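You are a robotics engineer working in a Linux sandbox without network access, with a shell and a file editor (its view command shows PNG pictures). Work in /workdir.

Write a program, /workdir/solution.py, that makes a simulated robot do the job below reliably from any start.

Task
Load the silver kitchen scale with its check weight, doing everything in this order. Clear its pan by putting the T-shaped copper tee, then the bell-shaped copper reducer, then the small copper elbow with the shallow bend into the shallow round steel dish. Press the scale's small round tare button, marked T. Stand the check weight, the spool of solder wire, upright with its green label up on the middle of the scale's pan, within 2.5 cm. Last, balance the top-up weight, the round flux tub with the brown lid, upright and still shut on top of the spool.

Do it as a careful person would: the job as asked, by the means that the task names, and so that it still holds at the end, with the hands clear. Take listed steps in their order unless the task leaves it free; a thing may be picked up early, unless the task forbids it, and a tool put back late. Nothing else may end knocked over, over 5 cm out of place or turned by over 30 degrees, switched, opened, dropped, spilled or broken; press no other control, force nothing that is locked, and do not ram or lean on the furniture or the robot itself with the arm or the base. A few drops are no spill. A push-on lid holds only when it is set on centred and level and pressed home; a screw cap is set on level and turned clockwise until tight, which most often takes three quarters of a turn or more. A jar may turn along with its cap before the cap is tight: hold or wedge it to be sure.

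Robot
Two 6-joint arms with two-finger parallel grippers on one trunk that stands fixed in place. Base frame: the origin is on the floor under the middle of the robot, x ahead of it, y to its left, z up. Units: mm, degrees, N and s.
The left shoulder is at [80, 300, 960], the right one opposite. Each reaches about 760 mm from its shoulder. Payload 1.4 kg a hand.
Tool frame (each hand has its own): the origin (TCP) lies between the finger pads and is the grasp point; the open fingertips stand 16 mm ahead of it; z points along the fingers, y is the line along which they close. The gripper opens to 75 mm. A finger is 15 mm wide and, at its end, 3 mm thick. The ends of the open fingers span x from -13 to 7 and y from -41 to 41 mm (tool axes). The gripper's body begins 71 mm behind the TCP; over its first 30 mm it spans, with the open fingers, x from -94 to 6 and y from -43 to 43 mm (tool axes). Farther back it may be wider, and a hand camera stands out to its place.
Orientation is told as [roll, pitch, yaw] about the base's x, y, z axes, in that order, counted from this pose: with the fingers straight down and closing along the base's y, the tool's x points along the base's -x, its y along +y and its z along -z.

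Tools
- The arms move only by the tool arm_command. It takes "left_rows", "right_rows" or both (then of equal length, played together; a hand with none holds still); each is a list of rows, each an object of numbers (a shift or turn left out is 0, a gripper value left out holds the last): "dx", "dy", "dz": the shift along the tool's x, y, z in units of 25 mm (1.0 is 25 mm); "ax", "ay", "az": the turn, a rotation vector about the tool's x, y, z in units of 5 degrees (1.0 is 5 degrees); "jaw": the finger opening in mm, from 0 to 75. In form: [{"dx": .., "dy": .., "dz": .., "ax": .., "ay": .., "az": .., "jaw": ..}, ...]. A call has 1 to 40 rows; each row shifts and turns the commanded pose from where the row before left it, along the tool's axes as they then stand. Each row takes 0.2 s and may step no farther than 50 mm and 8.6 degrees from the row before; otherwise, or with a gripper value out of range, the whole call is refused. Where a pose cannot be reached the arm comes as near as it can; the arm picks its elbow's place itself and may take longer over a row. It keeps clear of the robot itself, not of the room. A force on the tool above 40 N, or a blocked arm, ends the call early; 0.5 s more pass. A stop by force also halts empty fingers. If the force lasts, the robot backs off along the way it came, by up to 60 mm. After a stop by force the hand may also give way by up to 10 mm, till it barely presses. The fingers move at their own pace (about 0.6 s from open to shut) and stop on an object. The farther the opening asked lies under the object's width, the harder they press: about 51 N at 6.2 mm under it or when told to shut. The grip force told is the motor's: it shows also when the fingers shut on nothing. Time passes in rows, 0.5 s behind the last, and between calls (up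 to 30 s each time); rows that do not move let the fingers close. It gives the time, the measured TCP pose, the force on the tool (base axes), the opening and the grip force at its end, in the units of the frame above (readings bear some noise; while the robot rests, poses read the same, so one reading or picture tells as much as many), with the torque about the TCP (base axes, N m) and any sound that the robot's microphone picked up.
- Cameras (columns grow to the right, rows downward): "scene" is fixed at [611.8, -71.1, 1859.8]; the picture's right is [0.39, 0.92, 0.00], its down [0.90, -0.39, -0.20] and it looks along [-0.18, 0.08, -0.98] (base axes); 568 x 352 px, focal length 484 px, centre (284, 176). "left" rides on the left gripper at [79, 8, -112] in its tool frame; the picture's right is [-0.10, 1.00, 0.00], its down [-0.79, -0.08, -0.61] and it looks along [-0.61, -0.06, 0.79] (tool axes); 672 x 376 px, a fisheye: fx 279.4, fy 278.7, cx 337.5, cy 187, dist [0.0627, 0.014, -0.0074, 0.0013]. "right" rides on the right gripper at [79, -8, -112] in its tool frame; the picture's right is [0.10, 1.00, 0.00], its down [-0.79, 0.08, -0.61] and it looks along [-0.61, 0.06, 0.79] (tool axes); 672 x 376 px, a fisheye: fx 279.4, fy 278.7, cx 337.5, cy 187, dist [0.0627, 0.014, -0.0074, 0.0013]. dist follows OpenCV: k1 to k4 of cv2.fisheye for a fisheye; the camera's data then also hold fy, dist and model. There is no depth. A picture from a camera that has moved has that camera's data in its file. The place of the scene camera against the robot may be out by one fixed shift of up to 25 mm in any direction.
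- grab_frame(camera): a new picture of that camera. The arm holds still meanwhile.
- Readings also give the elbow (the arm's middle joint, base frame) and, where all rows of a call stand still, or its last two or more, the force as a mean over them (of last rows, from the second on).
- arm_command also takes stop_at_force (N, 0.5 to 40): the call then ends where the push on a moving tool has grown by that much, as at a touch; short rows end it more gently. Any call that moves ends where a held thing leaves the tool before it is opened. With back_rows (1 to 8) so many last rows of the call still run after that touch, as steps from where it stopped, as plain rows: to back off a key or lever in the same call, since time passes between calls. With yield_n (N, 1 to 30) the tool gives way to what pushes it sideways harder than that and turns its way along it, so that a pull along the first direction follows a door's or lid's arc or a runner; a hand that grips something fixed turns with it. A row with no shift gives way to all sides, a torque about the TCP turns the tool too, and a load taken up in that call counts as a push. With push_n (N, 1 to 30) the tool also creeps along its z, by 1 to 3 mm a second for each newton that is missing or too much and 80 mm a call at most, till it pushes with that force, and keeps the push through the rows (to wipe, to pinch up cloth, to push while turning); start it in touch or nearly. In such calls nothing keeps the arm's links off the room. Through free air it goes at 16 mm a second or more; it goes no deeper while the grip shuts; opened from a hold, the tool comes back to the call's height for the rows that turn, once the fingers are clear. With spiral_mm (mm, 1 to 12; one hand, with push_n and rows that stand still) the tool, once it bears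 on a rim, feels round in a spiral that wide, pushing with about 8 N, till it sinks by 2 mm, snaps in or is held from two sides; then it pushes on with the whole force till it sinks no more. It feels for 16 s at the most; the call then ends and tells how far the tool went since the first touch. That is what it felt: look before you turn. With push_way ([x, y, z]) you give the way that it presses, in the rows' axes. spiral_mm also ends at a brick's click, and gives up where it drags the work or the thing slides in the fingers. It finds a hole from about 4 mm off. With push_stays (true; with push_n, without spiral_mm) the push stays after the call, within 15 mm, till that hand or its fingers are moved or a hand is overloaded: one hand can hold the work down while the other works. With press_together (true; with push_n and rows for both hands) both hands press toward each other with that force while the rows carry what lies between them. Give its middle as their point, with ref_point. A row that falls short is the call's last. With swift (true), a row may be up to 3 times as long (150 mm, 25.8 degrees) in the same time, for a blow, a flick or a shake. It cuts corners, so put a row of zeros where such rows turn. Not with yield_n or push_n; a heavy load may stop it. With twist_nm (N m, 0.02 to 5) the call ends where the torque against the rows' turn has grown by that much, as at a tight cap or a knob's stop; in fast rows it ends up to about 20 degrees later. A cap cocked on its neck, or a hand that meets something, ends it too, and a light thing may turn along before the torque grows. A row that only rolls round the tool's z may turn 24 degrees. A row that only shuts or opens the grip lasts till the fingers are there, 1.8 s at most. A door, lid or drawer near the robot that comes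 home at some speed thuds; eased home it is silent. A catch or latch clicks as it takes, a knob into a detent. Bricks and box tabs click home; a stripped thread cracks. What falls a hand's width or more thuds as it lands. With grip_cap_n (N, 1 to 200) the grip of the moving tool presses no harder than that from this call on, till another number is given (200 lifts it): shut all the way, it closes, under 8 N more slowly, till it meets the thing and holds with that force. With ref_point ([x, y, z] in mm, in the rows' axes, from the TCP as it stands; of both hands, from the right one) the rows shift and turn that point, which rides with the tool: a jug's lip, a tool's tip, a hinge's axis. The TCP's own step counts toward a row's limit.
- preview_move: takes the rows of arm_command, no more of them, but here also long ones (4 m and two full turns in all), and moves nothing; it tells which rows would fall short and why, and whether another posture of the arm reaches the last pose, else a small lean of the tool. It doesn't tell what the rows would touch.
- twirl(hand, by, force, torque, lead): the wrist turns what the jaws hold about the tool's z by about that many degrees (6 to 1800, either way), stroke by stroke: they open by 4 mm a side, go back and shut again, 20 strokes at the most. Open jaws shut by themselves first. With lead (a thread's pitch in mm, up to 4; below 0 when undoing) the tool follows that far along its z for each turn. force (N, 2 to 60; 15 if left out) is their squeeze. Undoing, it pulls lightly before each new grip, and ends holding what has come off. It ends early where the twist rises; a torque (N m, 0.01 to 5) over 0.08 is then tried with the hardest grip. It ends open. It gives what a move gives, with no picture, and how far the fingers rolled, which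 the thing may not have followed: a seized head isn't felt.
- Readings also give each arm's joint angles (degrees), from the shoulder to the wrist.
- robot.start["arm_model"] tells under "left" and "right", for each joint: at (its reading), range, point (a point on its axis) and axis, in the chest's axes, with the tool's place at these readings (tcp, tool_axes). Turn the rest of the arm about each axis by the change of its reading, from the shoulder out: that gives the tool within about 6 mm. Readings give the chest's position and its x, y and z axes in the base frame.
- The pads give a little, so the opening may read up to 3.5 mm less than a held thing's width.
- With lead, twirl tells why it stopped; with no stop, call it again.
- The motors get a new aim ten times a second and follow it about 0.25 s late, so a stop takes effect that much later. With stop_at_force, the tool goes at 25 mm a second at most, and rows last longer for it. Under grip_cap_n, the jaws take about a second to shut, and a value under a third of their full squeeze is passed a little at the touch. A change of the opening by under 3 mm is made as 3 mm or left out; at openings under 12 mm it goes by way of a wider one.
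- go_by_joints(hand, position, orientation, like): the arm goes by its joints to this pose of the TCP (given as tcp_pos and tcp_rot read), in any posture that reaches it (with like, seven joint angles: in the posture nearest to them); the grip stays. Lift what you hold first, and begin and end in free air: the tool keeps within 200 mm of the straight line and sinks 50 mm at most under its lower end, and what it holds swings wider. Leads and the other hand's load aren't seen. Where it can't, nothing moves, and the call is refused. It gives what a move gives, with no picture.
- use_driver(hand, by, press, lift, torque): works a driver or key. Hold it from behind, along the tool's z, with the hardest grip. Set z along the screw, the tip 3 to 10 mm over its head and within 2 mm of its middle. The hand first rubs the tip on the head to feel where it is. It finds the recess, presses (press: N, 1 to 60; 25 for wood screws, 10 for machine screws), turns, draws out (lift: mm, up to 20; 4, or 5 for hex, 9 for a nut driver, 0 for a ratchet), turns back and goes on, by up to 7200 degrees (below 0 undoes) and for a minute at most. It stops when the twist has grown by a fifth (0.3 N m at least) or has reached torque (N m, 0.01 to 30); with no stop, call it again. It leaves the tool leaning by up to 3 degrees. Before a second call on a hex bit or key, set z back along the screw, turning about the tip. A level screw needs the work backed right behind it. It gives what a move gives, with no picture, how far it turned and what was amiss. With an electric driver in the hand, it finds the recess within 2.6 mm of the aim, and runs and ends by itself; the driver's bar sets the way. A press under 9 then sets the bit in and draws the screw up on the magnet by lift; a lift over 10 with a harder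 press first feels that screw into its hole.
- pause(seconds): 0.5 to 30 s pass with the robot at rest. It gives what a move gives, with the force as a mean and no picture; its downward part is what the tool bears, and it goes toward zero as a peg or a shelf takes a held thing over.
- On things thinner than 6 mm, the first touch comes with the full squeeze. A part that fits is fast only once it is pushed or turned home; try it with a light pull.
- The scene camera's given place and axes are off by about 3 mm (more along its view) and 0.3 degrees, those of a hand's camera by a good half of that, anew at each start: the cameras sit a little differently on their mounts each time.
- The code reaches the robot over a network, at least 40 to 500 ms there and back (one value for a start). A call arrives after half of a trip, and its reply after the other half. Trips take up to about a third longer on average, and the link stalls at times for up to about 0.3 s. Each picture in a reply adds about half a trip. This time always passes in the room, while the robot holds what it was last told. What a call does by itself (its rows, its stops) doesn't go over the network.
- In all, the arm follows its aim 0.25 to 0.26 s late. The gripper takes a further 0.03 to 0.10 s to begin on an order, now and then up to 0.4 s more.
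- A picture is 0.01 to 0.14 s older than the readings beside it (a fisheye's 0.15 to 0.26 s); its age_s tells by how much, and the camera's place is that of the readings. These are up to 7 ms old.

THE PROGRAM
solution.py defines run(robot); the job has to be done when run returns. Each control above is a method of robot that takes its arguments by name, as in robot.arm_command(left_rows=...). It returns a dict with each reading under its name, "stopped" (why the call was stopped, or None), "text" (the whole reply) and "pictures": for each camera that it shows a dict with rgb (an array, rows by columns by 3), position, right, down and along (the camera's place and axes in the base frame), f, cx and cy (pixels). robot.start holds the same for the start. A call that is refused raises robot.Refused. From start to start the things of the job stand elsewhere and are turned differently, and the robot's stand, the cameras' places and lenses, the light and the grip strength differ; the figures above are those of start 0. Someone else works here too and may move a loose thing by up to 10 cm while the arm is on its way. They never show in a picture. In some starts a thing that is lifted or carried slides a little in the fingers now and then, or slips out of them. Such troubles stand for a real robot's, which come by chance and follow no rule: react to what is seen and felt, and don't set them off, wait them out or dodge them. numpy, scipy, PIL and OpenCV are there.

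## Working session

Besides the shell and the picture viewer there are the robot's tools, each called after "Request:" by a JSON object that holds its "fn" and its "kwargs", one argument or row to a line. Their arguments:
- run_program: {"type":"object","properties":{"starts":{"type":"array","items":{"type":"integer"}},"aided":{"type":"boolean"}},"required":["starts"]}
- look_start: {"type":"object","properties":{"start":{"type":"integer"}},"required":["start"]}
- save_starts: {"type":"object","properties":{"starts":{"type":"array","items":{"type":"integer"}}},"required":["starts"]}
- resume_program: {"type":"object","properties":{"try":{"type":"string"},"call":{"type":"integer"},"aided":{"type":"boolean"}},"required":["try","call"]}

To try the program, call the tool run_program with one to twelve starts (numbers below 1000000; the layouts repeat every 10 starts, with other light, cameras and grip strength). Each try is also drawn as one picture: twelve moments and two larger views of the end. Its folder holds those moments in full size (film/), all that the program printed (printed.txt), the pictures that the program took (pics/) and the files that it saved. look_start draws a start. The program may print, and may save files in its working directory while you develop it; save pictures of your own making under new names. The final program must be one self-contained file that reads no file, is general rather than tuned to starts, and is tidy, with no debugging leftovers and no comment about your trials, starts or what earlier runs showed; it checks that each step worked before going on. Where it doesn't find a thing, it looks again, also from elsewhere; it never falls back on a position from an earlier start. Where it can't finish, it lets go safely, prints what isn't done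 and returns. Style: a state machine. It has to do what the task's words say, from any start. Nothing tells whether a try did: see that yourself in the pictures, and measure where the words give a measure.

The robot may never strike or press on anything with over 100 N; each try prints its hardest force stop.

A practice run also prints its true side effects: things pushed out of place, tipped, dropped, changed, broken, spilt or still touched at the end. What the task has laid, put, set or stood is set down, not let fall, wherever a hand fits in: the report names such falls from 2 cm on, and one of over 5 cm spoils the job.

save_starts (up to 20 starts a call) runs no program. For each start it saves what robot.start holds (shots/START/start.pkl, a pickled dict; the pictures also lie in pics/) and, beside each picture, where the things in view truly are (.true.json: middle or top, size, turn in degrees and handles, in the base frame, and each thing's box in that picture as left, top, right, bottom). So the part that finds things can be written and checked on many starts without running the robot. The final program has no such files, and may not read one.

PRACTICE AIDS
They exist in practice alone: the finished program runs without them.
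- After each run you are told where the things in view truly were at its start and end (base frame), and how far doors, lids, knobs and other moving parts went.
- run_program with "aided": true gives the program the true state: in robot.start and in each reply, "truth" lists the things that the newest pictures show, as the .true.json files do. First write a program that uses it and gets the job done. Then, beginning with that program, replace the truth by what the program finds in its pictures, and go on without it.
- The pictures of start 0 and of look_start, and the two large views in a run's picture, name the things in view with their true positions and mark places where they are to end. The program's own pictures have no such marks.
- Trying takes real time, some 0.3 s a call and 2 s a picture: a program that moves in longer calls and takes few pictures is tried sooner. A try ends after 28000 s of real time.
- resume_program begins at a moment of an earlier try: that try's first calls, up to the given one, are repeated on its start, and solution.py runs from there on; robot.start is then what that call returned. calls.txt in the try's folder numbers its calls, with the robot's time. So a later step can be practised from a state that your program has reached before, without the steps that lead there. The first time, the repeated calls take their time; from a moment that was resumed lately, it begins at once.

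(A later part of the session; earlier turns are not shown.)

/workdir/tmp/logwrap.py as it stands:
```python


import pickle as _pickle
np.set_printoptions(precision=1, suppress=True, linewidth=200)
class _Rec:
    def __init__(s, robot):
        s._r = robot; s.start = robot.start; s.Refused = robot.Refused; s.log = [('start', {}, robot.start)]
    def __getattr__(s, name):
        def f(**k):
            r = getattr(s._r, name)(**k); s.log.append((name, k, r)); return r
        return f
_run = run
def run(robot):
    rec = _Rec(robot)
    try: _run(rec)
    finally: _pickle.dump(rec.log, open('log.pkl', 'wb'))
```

Request:
{"fn": "run_program", "kwargs": {
  "starts": [0],
  "aided": true
}}

```text
start 0: the program ran to its end; ended at 99 s after 69 calls; force stops 1, the hardest at 40 N; side effects: none; picture: runs/006_start0/film.png
truly, at the start (base frame, mm): copper tee middle [608.0, 67.0, 919.0], turned 90.0 degrees; steel parts dish middle [646.0, 214.0, 911.0], turned 170.0 degrees; copper reducer coupling middle [619.0, -33.0, 942.0], turned -18.0 degrees; shallow copper elbow middle [545.0, 75.0, 917.0], turned 90.0 degrees; kitchen scale tare button middle [474.0, -35.0, 909.0], slid to -0.0 (shut 0.0, open 2.0); solder wire spool middle [556.0, -214.0, 911.0], turned 90.0 degrees; kitchen scale pan top [578.0, 20.0, 908.0], turned -90.0 degrees; flux tub middle [460.0, 210.0, 908.0], turned 90.0 degrees; flux tub lid middle [460.0, 210.0, 924.0], turned 90.0 degrees; eighth bend of the thin copper strip middle [420.0, 541.0, 890.0], turned to -0.0 degrees (shut 0.0, open 70.0); seventh bend of the thin copper strip middle [457.0, 542.0, 890.0], turned to -0.0 degrees (shut 0.0, open 70.0); sixth bend of the thin copper strip middle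 [493.0, 542.0, 890.0], turned to -0.0 degrees (shut 0.0, open 70.0); fifth bend of the thin copper strip middle [529.0, 543.0, 890.0], turned to -0.0 degrees (shut 0.0, open 70.0); thin copper strip middle [565.0, 543.0, 890.0], turned 90.0 degrees; kitchen scale middle [560.0, 20.0, 899.0], turned -90.0 degrees; fourth bend of the thin copper strip middle [601.0, 544.0, 890.0], turned to -0.0 degrees (shut 0.0, open 70.0)
truly, at the end (base frame, mm): copper tee middle [612.0, 67.0, 919.0], turned 96.0 degrees; steel parts dish middle [646.0, 214.0, 911.0], turned 170.0 degrees; copper reducer coupling middle [633.0, -30.0, 942.0], turned -12.0 degrees; shallow copper elbow middle [550.0, 68.0, 917.0], turned 96.0 degrees; kitchen scale tare button middle [492.0, -48.0, 909.0], slid to -0.0 (shut 0.0, open 2.0); solder wire spool middle [556.0, -214.0, 911.0], turned 90.0 degrees; kitchen scale pan top [589.0, 17.0, 908.0], turned -84.0 degrees; flux tub middle [510.0, 193.0, 908.0], turned 77.0 degrees; kitchen scale middle [571.0, 15.0, 899.0], turned -84.0 degrees; flux tub lid middle [510.0, 193.0, 924.0], turned 77.0 degrees; tape measure middle [710.0, -180.0, 923.0], turned 120.0 degrees; marker pen middle [870.0, -150.0, 899.0], turned 160.0 degrees
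truly, parts that move: kitchen scale tare button slides from 0 (shut) to 2 (open) mm: -0 at the start, -0 to -0 on the way, -0 at the end; eighth bend of the thin copper strip turns from 0 (shut) to 70 (open) degrees: -0 at the start, -0 to -0 on the way, -0 at the end; seventh bend of the thin copper strip turns from 0 (shut) to 70 (open) degrees: -0 at the start, -0 to -0 on the way, -0 at the end; sixth bend of the thin copper strip turns from 0 (shut) to 70 (open) degrees: -0 at the start, -0 to -0 on the way, -0 at the end; fifth bend of the thin copper strip turns from 0 (shut) to 70 (open) degrees: -0 at the start, -0 to -0 on the way, -0 at the end; fourth bend of the thin copper strip turns from 0 (shut) to 70 (open) degrees: -0 at the start, -0 to -0 on the way, -0 at the end
  21. ]
 at miss [1.8 0.1 1.1] w 75.0 0.1 F [-2.4  0.8 -0.7] tub [473.0, 204.0, 908.0] 0 88.0 lid [473.0, 204.0, 924.0] 0 None 48.1
 shut miss [ 2.1 -0.3  0.9] w 63.2 17.4 F [-4.3  0.2  0.6] tub [473.0, 202.0, 908.0] 0 89.0 lid [473.0, 202.0, 924.0] 0 None 51.0
 up miss None w 63.2 17.1 F [-0.6  0.2 -5.3] tub [465.0, 205.0, 917.0] 3 89.0 lid [466.0, 205.0, 934.0] 3 None 53.1
 down miss [0.6 1.  1.3] w 63.2 16.9 F [-0.7  0.   1.1] tub [472.0, 204.0, 908.0] 1 90.0 lid [472.0, 204.0, 925.0] 1 None 55.2
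  open 75.0
v 33 back 36 rel [-34.3   0.4  35. ]
 at miss [1.7 0.5 2. ] w 75.0 0.0 F [-1.4 -0.2  0.3] tub [473.0, 204.0, 908.0] 0 91.0 lid [473.0, 204.0, 924.0] 0 None 60.9
 shut miss [3.5 1.1 3.6] w 40.8 0.1 F [ 1.6  0.5 -0.3] tub [490.0, 200.0, 908.0] 0 92.0 lid [490.0, 200.0, 924.0] 0 stopped in row 4 (left hand): the held thing left the tool; the commanded pose is now the measured one 63.2
  open 74.9
v 39 back 36 rel [-35.4   0.2  39.6]
 at miss [0.6 0.2 0.6] w 74.9 0.1 F [-3.7  0.8 -1.3] tub [490.0, 200.0, 908.0] 0 91.0 lid [490.0, 200.0, 924.0] 0 None 69.7
 shut miss [1.7 0.5 1. ] w 62.1 17.1 F [-2.6  0.6 -0.7] tub [493.0, 199.0, 908.0] 0 89.0 lid [493.0, 199.0, 924.0] 0 None 72.6
 up miss None w 38.7 0.0 F [ 2.6  0.  -1.1] tub [497.0, 197.0, 908.0] 0 75.0 lid [497.0, 197.0, 924.0] 0 stopped in row 7 (left hand): the held thing left the tool; the commanded pose is now the measured one 75.0
 down miss [ 6.7 -0.9 10.4] w 0.0 13.5 F [-2.1  1.3  4.5] tub [509.0, 193.0, 908.0] 0 77.0 lid [509.0, 193.0, 924.0] 0 None 77.5
  open 74.6
above [-23.8   9.6 -10. ] [ 1.  -1.8 -0.1]
press [-26.    8.  -13.5] [-3.   2.6 -0.9] stopped in row 12 (left hand): the force on the tool changed by as much as was asked; the commanded pose now lies on the row's line, as far along as the tool got
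['clock: 92.9', 'left_tcp_pos: [445.8, -26.5, 919.4]', 'left_tcp_rot: [-3.7, -25.7, -37.4]', 'left_ft_force: [-3.0, 2.6, -0.9]', 'left_moment: [0.0, 0.09, -0.02]', 'left_width: 0.0', 'left_grip_force: 0.0', 'left_joint angles: [39.1, 39.7, 0.0, 65.9, 48.6, 87.0, 1.6]', 'left_elbow: [206.1, 181.1, 1163.0]', "left joints allow a turn about the tool's z of: [120.0, -120.0]", 'stops so far: 1, the hardest at 40 N', "stopped in row 12 (left hand): the force on the tool changed by as much as was asked; the commanded pose now lies on the row's line, as far along as the tool got"]
rest [-25.5   7.5 -13.3] [-3.4  2.1 -1.7]
up [ 4.  -1.4 41.8] [-5.6  4.4 -2.7]
up [ 0.7 -0.5 99.5] [-4.7  4.1 -3.7]
```

```bash
cd /workdir; ls -la . src tmp runs; cat build.sh; wc -l src/*.py
```

```text
.:
total 96
drwxr-xr-x  9 agent agent  4096 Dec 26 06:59 .
drwxr-xr-x 22 root  root   4096 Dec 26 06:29 ..
drwxr-xr-x  2 agent agent  4096 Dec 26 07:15 __pycache__
-rwxr-xr-x  1 agent agent   175 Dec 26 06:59 build.sh
-rw-r--r--  1 agent agent  1586 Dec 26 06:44 cam0.py
-rw-r--r--  1 agent agent  1685 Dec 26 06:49 ex1.py
-rw-r--r--  1 agent agent  2740 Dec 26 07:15 ex2.py
-rw-r--r--  1 agent agent  3434 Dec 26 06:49 lib0.py
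drwxr-xr-x  2 agent agent  4096 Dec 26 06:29 pics
drwxr-xr-x 10 agent agent  4096 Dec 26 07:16 runs
drwxr-xr-x 22 agent agent  4096 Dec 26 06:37 shots
-rw-r--r--  1 agent agent 35801 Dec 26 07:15 solution.py
drwxr-xr-x  2 agent agent  4096 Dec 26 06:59 src
drwxr-xr-x  3 agent agent  4096 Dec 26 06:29 start0
drwxr-xr-x  2 agent agent  4096 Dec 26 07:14 tmp

runs:
total 40
drwxr-xr-x 10 agent agent 4096 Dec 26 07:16 .
drwxr-xr-x  9 agent agent 4096 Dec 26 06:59 ..
drwxr-xr-x  4 agent agent 4096 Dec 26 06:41 002_start0
drwxr-xr-x  4 agent agent 4096 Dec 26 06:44 003_start0
drwxr-xr-x  4 agent agent 4096 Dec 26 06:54 004_start1
drwxr-xr-x  4 agent agent 4096 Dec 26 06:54 004_start5
drwxr-xr-x  4 agent agent 4096 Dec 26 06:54 004_start6
drwxr-xr-x  4 agent agent 4096 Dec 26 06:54 004_start8
drwxr-xr-x  4 agent agent 4096 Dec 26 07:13 005_start2
drwxr-xr-x  4 agent agent 4096 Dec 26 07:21 006_start0

src:
total 48
drwxr-xr-x 2 agent agent  4096 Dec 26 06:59 .
drwxr-xr-x 9 agent agent  4096 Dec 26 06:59 ..
-rw-r--r-- 1 agent agent  2990 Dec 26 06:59 a_geom.py
-rw-r--r-- 1 agent agent  6451 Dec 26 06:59 b_things.py
-rw-r--r-- 1 agent agent  6693 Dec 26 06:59 c_fit.py
-rw-r--r-- 1 agent agent  2522 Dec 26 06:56 d_hand.py
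-rw-r--r-- 1 agent agent  2938 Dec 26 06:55 e_scene.py
-rw-r--r-- 1 agent agent 10956 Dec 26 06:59 f_arm.py

tmp:
total 466424
drwxr-xr-x 2 agent agent      4096 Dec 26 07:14 .
drwxr-xr-x 9 agent agent      4096 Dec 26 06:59 ..
-rw-r--r-- 1 agent agent     32550 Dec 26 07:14 _all.py
-rw-r--r-- 1 agent agent      1961 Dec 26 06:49 dev.py
-rw-r--r-- 1 agent agent       511 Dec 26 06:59 logwrap.py
-rw-r--r-- 1 agent agent   3603440 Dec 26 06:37 m_a.png
-rw-r--r-- 1 agent agent   3598730 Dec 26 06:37 m_b.png
-rw-r--r-- 1 agent agent   3671873 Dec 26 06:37 m_c.png
-rw-r--r-- 1 agent agent       577 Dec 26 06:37 mont.py
-rw-r--r-- 1 agent agent       668 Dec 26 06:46 o1.py
-rw-r--r-- 1 agent agent       413 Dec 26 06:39 reach.py
-rw-r--r-- 1 agent agent   2667005 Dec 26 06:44 s1.png
-rw-r--r-- 1 agent agent   1886722 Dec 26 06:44 s2.png
-rw-r--r-- 1 agent agent  64014355 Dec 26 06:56 scenefits.pkl
-rw-r--r-- 1 agent agent 396935401 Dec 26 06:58 shapefit.pkl
-rw-r--r-- 1 agent agent       656 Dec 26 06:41 sheet.py
-rw-r--r-- 1 agent agent      1001 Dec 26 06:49 t1.py
-rw-r--r-- 1 agent agent      1601 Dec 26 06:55 t2.py
-rw-r--r-- 1 agent agent      4051 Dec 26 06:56 t3.py
-rw-r--r-- 1 agent agent       768 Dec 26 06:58 t4.py
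-rw-r--r-- 1 agent agent      1149 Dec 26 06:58 t5.py
-rw-r--r-- 1 agent agent       435 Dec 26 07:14 t6.py
-rw-r--r-- 1 agent agent       910 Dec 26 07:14 t7.py
-rw-r--r-- 1 agent agent       940 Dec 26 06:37 tab.py
-rw-r--r-- 1 agent agent   1104848 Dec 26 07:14 z.png
-rw-r--r-- 1 agent agent      1118 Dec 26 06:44 z1.py
-rw-r--r-- 1 agent agent      1073 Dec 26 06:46 z2.py
-rw-r--r-- 1 agent agent      1250 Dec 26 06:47 z3.py
-rw-r--r-- 1 agent agent       783 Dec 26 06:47 z4.py
#!/bin/bash
# usage: build.sh [experiment tail]  (dev build with logging)
cd /workdir; cat src/[a-z]_*.py "$@" tmp/logwrap.py > solution.py; python3 -m py_compile solution.py
   85 src/a_geom.py
  130 src/b_things.py
  123 src/c_fit.py
   50 src/d_hand.py
   54 src/e_scene.py
  233 src/f_arm.py
  675 total
```

```bash
cd /workdir; cat src/a_geom.py src/b_things.py src/c_fit.py
```

```text
import cv2
import numpy as np
from scipy.linalg import block_diag
from scipy.spatial.transform import Rotation

UP = np.array([0.0, 0.0, 1.0])
TOOL_DOWN = np.diag([-1.0, 1.0, -1.0])


def vec(*values):
    return np.array(values, float)


def unit(v):
    return v / np.maximum(np.linalg.norm(v, axis=-1, keepdims=True), 1e-9)


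def turn(rotvec):
    return cv2.Rodrigues(np.asarray(rotvec, float))[0]


def turn_vector(R):
    return Rotation.from_matrix(R).as_rotvec()


def yawed(degrees):
    return turn(UP * np.radians(degrees))


def heading(v):
    return float(np.degrees(np.arctan2(v[1], v[0])))


def wrap(degrees, period=360.0):
    return (degrees + period / 2) % period - period / 2


class Camera:
    """A picture and the pose it was taken from."""

    def __init__(self, picture):
        self.rgb = np.ascontiguousarray(picture["rgb"][..., :3])
        self.p = np.array(picture["position"], float)
        u, _, v = np.linalg.svd(np.array([picture[k] for k in ("right", "down", "along")], float).T)
        self.R = u @ v
        self.f = vec(picture["f"], picture.get("fy", picture["f"]))
        self.centre = vec(picture["cx"], picture["cy"])
        self.dist = np.array(picture["dist"], float) if picture.get("model") == "fisheye" else None
        r, g, b = cv2.split(cv2.GaussianBlur(self.rgb.astype(np.float32), (0, 0), 0.7))
        total = r + g + b + 40
        self.cues = cv2.merge([(2 * r - g - b) / total, (g - r) / total, np.log(total)])
        self.blind = np.zeros(self.rgb.shape[:2], np.uint8)

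    def bend(self, angle):
        return 1 + np.polyval(np.r_[self.dist[::-1], 0.0], angle * angle)

    def lens(self, q):
        if self.dist is None:
            return q[..., :2] / np.maximum(q[..., 2:], 1.0) * self.f + self.centre
        r = np.maximum(np.hypot(q[..., 0], q[..., 1]), 1e-9)
        angle = np.arctan2(r, q[..., 2])
        return q[..., :2] * (angle * self.bend(np.minimum(angle, 1.5)) / r)[..., None] * self.f + self.centre

    def project(self, points):
        return self.lens((np.asarray(points, float) - self.p) @ self.R)

    def ray(self, uv):
        x = (np.asarray(uv, float) - self.centre) / self.f
        if self.dist is None:
            return unit(np.concatenate([x, np.ones_like(x[..., :1])], -1)) @ self.R.T
        bent = np.maximum(np.linalg.norm(x, axis=-1, keepdims=True), 1e-9)
        angle = bent
        for _ in range(8):
            angle = bent / self.bend(angle)
        return np.concatenate([x * np.sin(angle) / bent, np.cos(angle)], -1) @ self.R.T

    def on_level(self, uv, z):
        d = self.ray(uv)
        return self.p + d * (z - self.p[2]) / np.minimum(d[..., 2:], -1e-3)

    def colours(self, uv, image=None):
        flat = np.asarray(uv, np.float32).reshape(len(uv), -1, 2)
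        image = self.cues if image is None else image
        out = cv2.remap(image, flat, None, cv2.INTER_LINEAR, borderMode=cv2.BORDER_REPLICATE)
        return out.reshape(uv.shape[:-1] + image.shape[2:])


# Kinds of edge: weights of the cues (warmth, greenness, brightness), inside minus outside.
WARM, LABEL, SCREEN, DARK, BRIGHT, ANY = range(6)
EDGE_CUES = np.array([[22.0, 0, 0], [0, 30.0, 0], [0, 90.0, 0], [0, 0, -5.0], [0, 0, 4.0], [0, 0, 9.0]])

SCALE_TOP = 18.0
PAN_MIDDLE = vec(18, 0, SCALE_TOP)
BUTTON = vec(-86, -55, SCALE_TOP + 3)
DISH_RIM, DISH_FLOOR, DISH_DEPTH, DISH_BASE = 74.5, 63.0, 42.0, 13.0
SPOOL_RADIUS, SPOOL_HEIGHT = 29.0, 42.0
LID_RADIUS, LID_UNDERSIDE, TUB_HEIGHT = 38.0, 29.0, 39.0


class Cone:
    """A cut cone round the line from a to b."""

    def __init__(self, a, b, radius_a, radius_b=None):
        self.a, self.b = vec(*a), vec(*b)
        self.ra, self.rb = radius_a, radius_a if radius_b is None else radius_b
        self.length = np.linalg.norm(self.b - self.a)
        self.axis = (self.b - self.a) / self.length
        self.u = unit(np.cross(self.axis, np.eye(3)[np.argmin(np.abs(self.axis))]))
        self.v = np.cross(self.axis, self.u)
        angles = np.linspace(0, 2 * np.pi, int(16 + max(self.ra, self.rb)), endpoint=False)
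        self.spokes = np.cos(angles)[:, None] * self.u + np.sin(angles)[:, None] * self.v
        self.corners = np.vstack([self.a + self.ra * self.spokes, self.b + self.rb * self.spokes])

    def contour(self, eye):
        """Points and tangents of the outline seen from eye."""
        slope = (self.rb - self.ra) / self.length
        sight = eye - self.a
        level = self.ra + slope * (sight @ self.axis)
        facing = self.spokes @ sight > level
        points, tangents = [], []
        for end, radius, side in ((self.a, self.ra, -1), (self.b, self.rb, 1)):
            spokes = self.spokes[facing != (side * (eye - end) @ self.axis > 0)]
            points.append(end + radius * spokes)
            tangents.append(np.cross(self.axis, spokes))
        off_axis = np.hypot(sight @ self.u, sight @ self.v)
        if off_axis > abs(level) and self.length > 4:
            share = ((np.arange(self.length // 3) + 0.5) / (self.length // 3))[:, None]
            for side in (-1, 1):
                angle = np.arctan2(sight @ self.v, sight @ self.u) + side * np.arccos(level / off_axis)
                spoke = np.cos(angle) * self.u + np.sin(angle) * self.v
                start, stop = self.a + self.ra * spoke, self.b + self.rb * spoke
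                points.append(start + share * (stop - start))
                tangents.append(np.tile(unit(stop - start), (len(share), 1)))
        return np.vstack(points), np.vstack(tangents)

    def distance(self, points):
        along = (points - self.a) @ self.axis
        radial = np.linalg.norm(points - self.a - along[..., None] * self.axis, axis=-1)
        out = radial - (self.ra + (self.rb - self.ra) * np.clip(along / self.length, 0, 1))
        return box_distance(np.stack([out, np.abs(along - self.length / 2) - self.length / 2], -1))


class Plate:
    """A level rectangle with round corners, reaching from its face down by depth."""

    def __init__(self, middle, half_x, half_y, corner, depth=0.0, near_side_only=False):
        self.middle, self.half, self.depth = vec(*middle), vec(half_x, half_y), depth
        self.near_side_only = near_side_only
        ring = [vec(sx * (half_x - corner) + corner * np.cos(a), sy * (half_y - corner) + corner * np.sin(a), 0)
                for k, (sx, sy) in enumerate(((1, 1), (-1, 1), (-1, -1), (1, -1)))
                for a in np.radians(90 * k + np.linspace(0, 90, 7))]
        ring = np.array(ring + ring[:1])
        way = np.r_[0, np.cumsum(np.linalg.norm(np.diff(ring, axis=0), axis=1))]
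        stops = np.linspace(0, way[-1], int(30 + way[-1] / 10), endpoint=False)
        trace = lambda s: np.stack([np.interp(s, way, ring[:, k], period=way[-1]) for k in range(3)], -1)
        self.points, self.tangents = self.middle + trace(stops), unit(trace(stops + 0.5) - trace(stops - 0.5))
        self.corners = np.vstack([self.middle + ring, self.points])

    def contour(self, eye):
        facing = np.sum(np.cross(self.tangents, UP) * unit(eye - self.points), axis=1) > 0.15
        keep = facing | (not self.near_side_only)
        return self.points[keep], self.tangents[keep]

    def distance(self, points):
        offset = points - self.middle + UP * self.depth / 2
        return box_distance(np.abs(offset) - np.r_[self.half, self.depth / 2])


def box_distance(excess):
    return np.linalg.norm(np.maximum(excess, 0), axis=-1) + np.minimum(excess.max(axis=-1), 0)


def upright(bottom, top, radius, top_radius=None, at=(0, 0)):
    return Cone((*at, bottom), (*at, top), radius, top_radius)


# The parts of each thing in its own frame, hindmost first: kind of edge and shapes.
SHAPES = {
    "scale": [(ANY, [Plate((0, 0, SCALE_TOP - 2), 110, 85.5, 20, SCALE_TOP - 2)]),
              (SCREEN, [Plate((-86, 0, SCALE_TOP), 12, 30, 0.5)]),
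              (DARK, [upright(SCALE_TOP, BUTTON[2] - 0.7, 8.7, at=BUTTON[:2])])],
    "dish": [(ANY, [upright(DISH_DEPTH - 3, DISH_DEPTH - 1, DISH_RIM)]),
             (BRIGHT, [upright(DISH_BASE - 0.1, DISH_BASE, DISH_FLOOR)])],
    "spool": [(ANY, [upright(0, SPOOL_HEIGHT, SPOOL_RADIUS - 1)]),
              (LABEL, [upright(SPOOL_HEIGHT, SPOOL_HEIGHT + 0.1, 25.5)])],
    "tub": [(None, [upright(0, LID_UNDERSIDE, 34)]),
            (WARM, [upright(LID_UNDERSIDE + 0.5, TUB_HEIGHT - 1.3, LID_RADIUS - 0.5)])],
    "tee": [(WARM, [Cone((-9, 0, -0.4), (29, 0, 1.3), 12), Cone((-18, 0, -0.8), (-9, 0, -0.4), 8.3, 12),
                    Cone((-29, 0, -1.3), (-18, 0, -0.8), 8.3), Cone((-2, 0, 0), (-2, 26, -1.6), 9)])],
    "elbow": [(WARM, [Cone((-19.4, 0, 0), (0.5, 0, 0), 8.4), Cone((-0.4, -0.4, 0), (13.3, 13.3, 0), 8.4)])],
    "reducer": [(WARM, [upright(0, 31, 21.7), upright(31, 52, 21.7, 8.4), upright(52, 67.5, 8.4)])],
}


class Thing:
    """A thing of the job, with its pose in the frame of the scene camera."""

    def __init__(self, name, p, R=np.eye(3)):
        self.name, self.p, self.R = name, np.array(p, float), np.array(R, float)

    @property
    def parts(self):
        return SHAPES[self.name]

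    def copy(self):
        return Thing(self.name, self.p, self.R)

    def world(self, points):
        return np.asarray(points, float) @ self.R.T + self.p

    def own(self, points):
        return (np.asarray(points, float) - self.p) @ self.R

    def corners(self):
        return self.world(np.vstack([shape.corners for _, shapes in self.parts for shape in shapes]))


HIDDEN = 255


def paint(camera, mask, points, value):
    uv = np.clip(camera.project(points), -2000, 2000)
    cv2.fillConvexPoly(mask, cv2.convexHull(np.int32(np.round(uv * 8))), int(value), cv2.LINE_8, 3)


def part_map(camera, things):
    """Which part shows in each pixel; nearer parts get higher numbers."""
    layers = []
    for index, thing in enumerate(things):
        depth = np.linalg.norm(thing.p - camera.p) + {"scale": 500, "dish": DISH_RIM}.get(thing.name, 0)
        for k, (kind, shapes) in enumerate(thing.parts):
            layers.append((depth - k / 100, index, kind, shapes))
        if thing.name == "dish":
            layers.append((depth - 2 * DISH_RIM, index, None, None))
    layers.sort(key=lambda layer: -layer[0])
    mask = np.zeros_like(camera.blind)
    for number, (_, index, _, shapes) in enumerate(layers, 1):
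        thing = things[index]
        for hull in [shape.corners for shape in shapes] if shapes else near_wall(thing.own(camera.p)):
            paint(camera, mask, thing.world(hull), number)
    mask[camera.blind > 0] = HIDDEN
    return mask, layers


def near_wall(eye):
    """The pieces of the dish's wall that turn their outside to the eye."""
    spokes = np.array([yawed(a)[:, 0] for a in range(0, 361, 15)])
    foot, brim = spokes * DISH_FLOOR + UP * DISH_BASE, spokes * (DISH_RIM - 4) + UP * (DISH_DEPTH - 4)
    lean = (DISH_RIM - DISH_FLOOR) / DISH_DEPTH
    return [np.vstack([foot[k:k + 2], brim[k:k + 2]]) for k in range(len(spokes) - 1)
            if spokes[k] @ eye > DISH_FLOOR + lean * eye[2]]


class Outline:
    """Sample points on those edges of the things which a camera should see."""

    def __init__(self, camera, things):
        mask, layers = part_map(camera, things)
        rows = []
        for number, (_, index, kind, shapes) in enumerate(layers, 1):
            thing = things[index]
            for shape in shapes if kind is not None else []:
                points, tangents = shape.contour(thing.own(camera.p))
                rows.append(np.hstack([thing.world(points), tangents @ thing.R.T,
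                                       np.tile(np.r_[thing.world(shape.corners.mean(0)), index, kind, number],
                                               (len(points), 1))]))
        rows = np.vstack(rows)
        uv = camera.project(rows[:, :3])
        along = unit(camera.project(rows[:, :3] + 0.2 * rows[:, 3:6]) - uv)
        normal = along[:, ::-1] * vec(1, -1)
        inward = camera.project(rows[:, :3] + 0.02 * (rows[:, 6:9] - rows[:, :3])) - uv
        normal *= -np.sign(np.sum(normal * inward, axis=1, keepdims=True))
        size = vec(*mask.shape[::-1])
        at = lambda step: mask[tuple(np.clip(np.round(uv + step * normal), 0, size - 1).astype(int).T[::-1])]
        keep = (at(-1.2) == rows[:, 11]) & (at(1.8) < rows[:, 11]) & np.all((uv > 3) & (uv < size - 4), axis=1)
        self.expected = np.bincount(rows[:, 9].astype(int), minlength=len(things))
        self.points, self.uv, self.normal = rows[keep, :3], uv[keep], normal[keep]
        self.owner, self.kind = rows[keep, 9].astype(int), rows[keep, 10].astype(int)

    def evidence(self, camera, reach):
        """How much like its edge the picture looks at steps across each sample, 0 to 1."""
        steps = np.arange(-np.ceil(reach) - 1, np.ceil(reach) + 1.1, 0.5)
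        cues = camera.colours(self.uv[:, None] + steps[:, None] * self.normal[:, None])
        rise = np.einsum("nsc,nc->ns", cues[:, :-4] - cues[:, 4:], EDGE_CUES[self.kind])
        rise = np.where((self.kind == ANY)[:, None], np.abs(rise), np.maximum(rise, 0)).astype(np.float32)
        peak = cv2.dilate(rise, np.ones((1, 7), np.uint8))
        return steps[2:-2], (rise * rise / (peak * peak + 1)) ** 2

    def agreement(self, camera, count):
        """For each thing, the mean evidence on its outline and the share of that outline in sight."""
        seen = np.bincount(self.owner, minlength=count)
        if not len(self.owner):
            return np.zeros(count), np.zeros(count)
        best = self.evidence(camera, 1)[1].max(axis=1)
        return np.bincount(self.owner, best, count) / np.maximum(seen, 1), seen / np.maximum(self.expected, 1)


def fit(camera, things, slack, camera_prior=None, widths=(3, 2, 1.4, 1, 1)):
    """Move the things, and the camera if it has a prior, till their outlines lie on the picture's edges.

    slack is, for each thing, how far it may be off in x, y, z (mm) and yaw (degrees);
    camera_prior is the mean position, axes and covariance of the camera. Gives the camera's covariance.
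    """
    count = 6 + 4 * len(things)
    stiffness = np.zeros((count, count))
    spread = np.maximum(np.broadcast_to(slack, (len(things), 4)), 1e-3) * vec(1, 1, 1, np.pi / 180)
    stiffness[6:, 6:] = np.diag(spread.ravel() ** -2.0)
    stiffness[:6, :6] = np.linalg.inv(camera_prior[2]) if camera_prior else 1e12 * np.eye(6)
    state, information = np.zeros(count), stiffness
    for width in widths:
        outline = Outline(camera, things)
        if not len(outline.owner):
            break
        if camera_prior:
            state[:6] = np.r_[camera.p - camera_prior[0], turn_vector(camera.R @ camera_prior[1].T)]
        pull = np.stack([np.sum((camera.project(outline.points + 0.1 * e) - outline.uv) * outline.normal, axis=1)
                         for e in np.eye(3)], axis=1) * 10
        jacobian = np.zeros((len(pull), count))
        jacobian[:, :6] = -np.hstack([pull, np.cross(outline.points - camera.p, pull)])
        for index, thing in enumerate(things):
            own = outline.owner == index
            jacobian[own, 6 + 4 * index:10 + 4 * index] = np.column_stack(
                [pull[own], np.cross(outline.points[own] - thing.p, pull[own])[:, 2]])
        steps, evidence = outline.evidence(camera, 3.5 * width)
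        trust = np.where(outline.kind == ANY, 0.05, 0.25) / (0.5 + width * width / 2)
        change = np.zeros(count)
        for _ in range(5):
            near = evidence * np.exp(-0.5 * ((steps - (jacobian @ change)[:, None]) / width) ** 2)
            mass = near.sum(axis=1) + 1e-9
            weight = trust * mass / (mass + 0.8)
            information = stiffness + jacobian.T @ (jacobian * weight[:, None])
            change = np.linalg.solve(information, jacobian.T @ (weight * (near @ steps) / mass) - stiffness @ state)
        state += change
        if camera_prior:
            camera.p, camera.R = camera.p + change[:3], turn(change[3:6]) @ camera.R
        for thing, step in zip(things, change[6:].reshape(-1, 4)):
            thing.p, thing.R = thing.p + step[:3], turn(UP * step[3]) @ thing.R
    return np.linalg.inv(information)[:6, :6]
```

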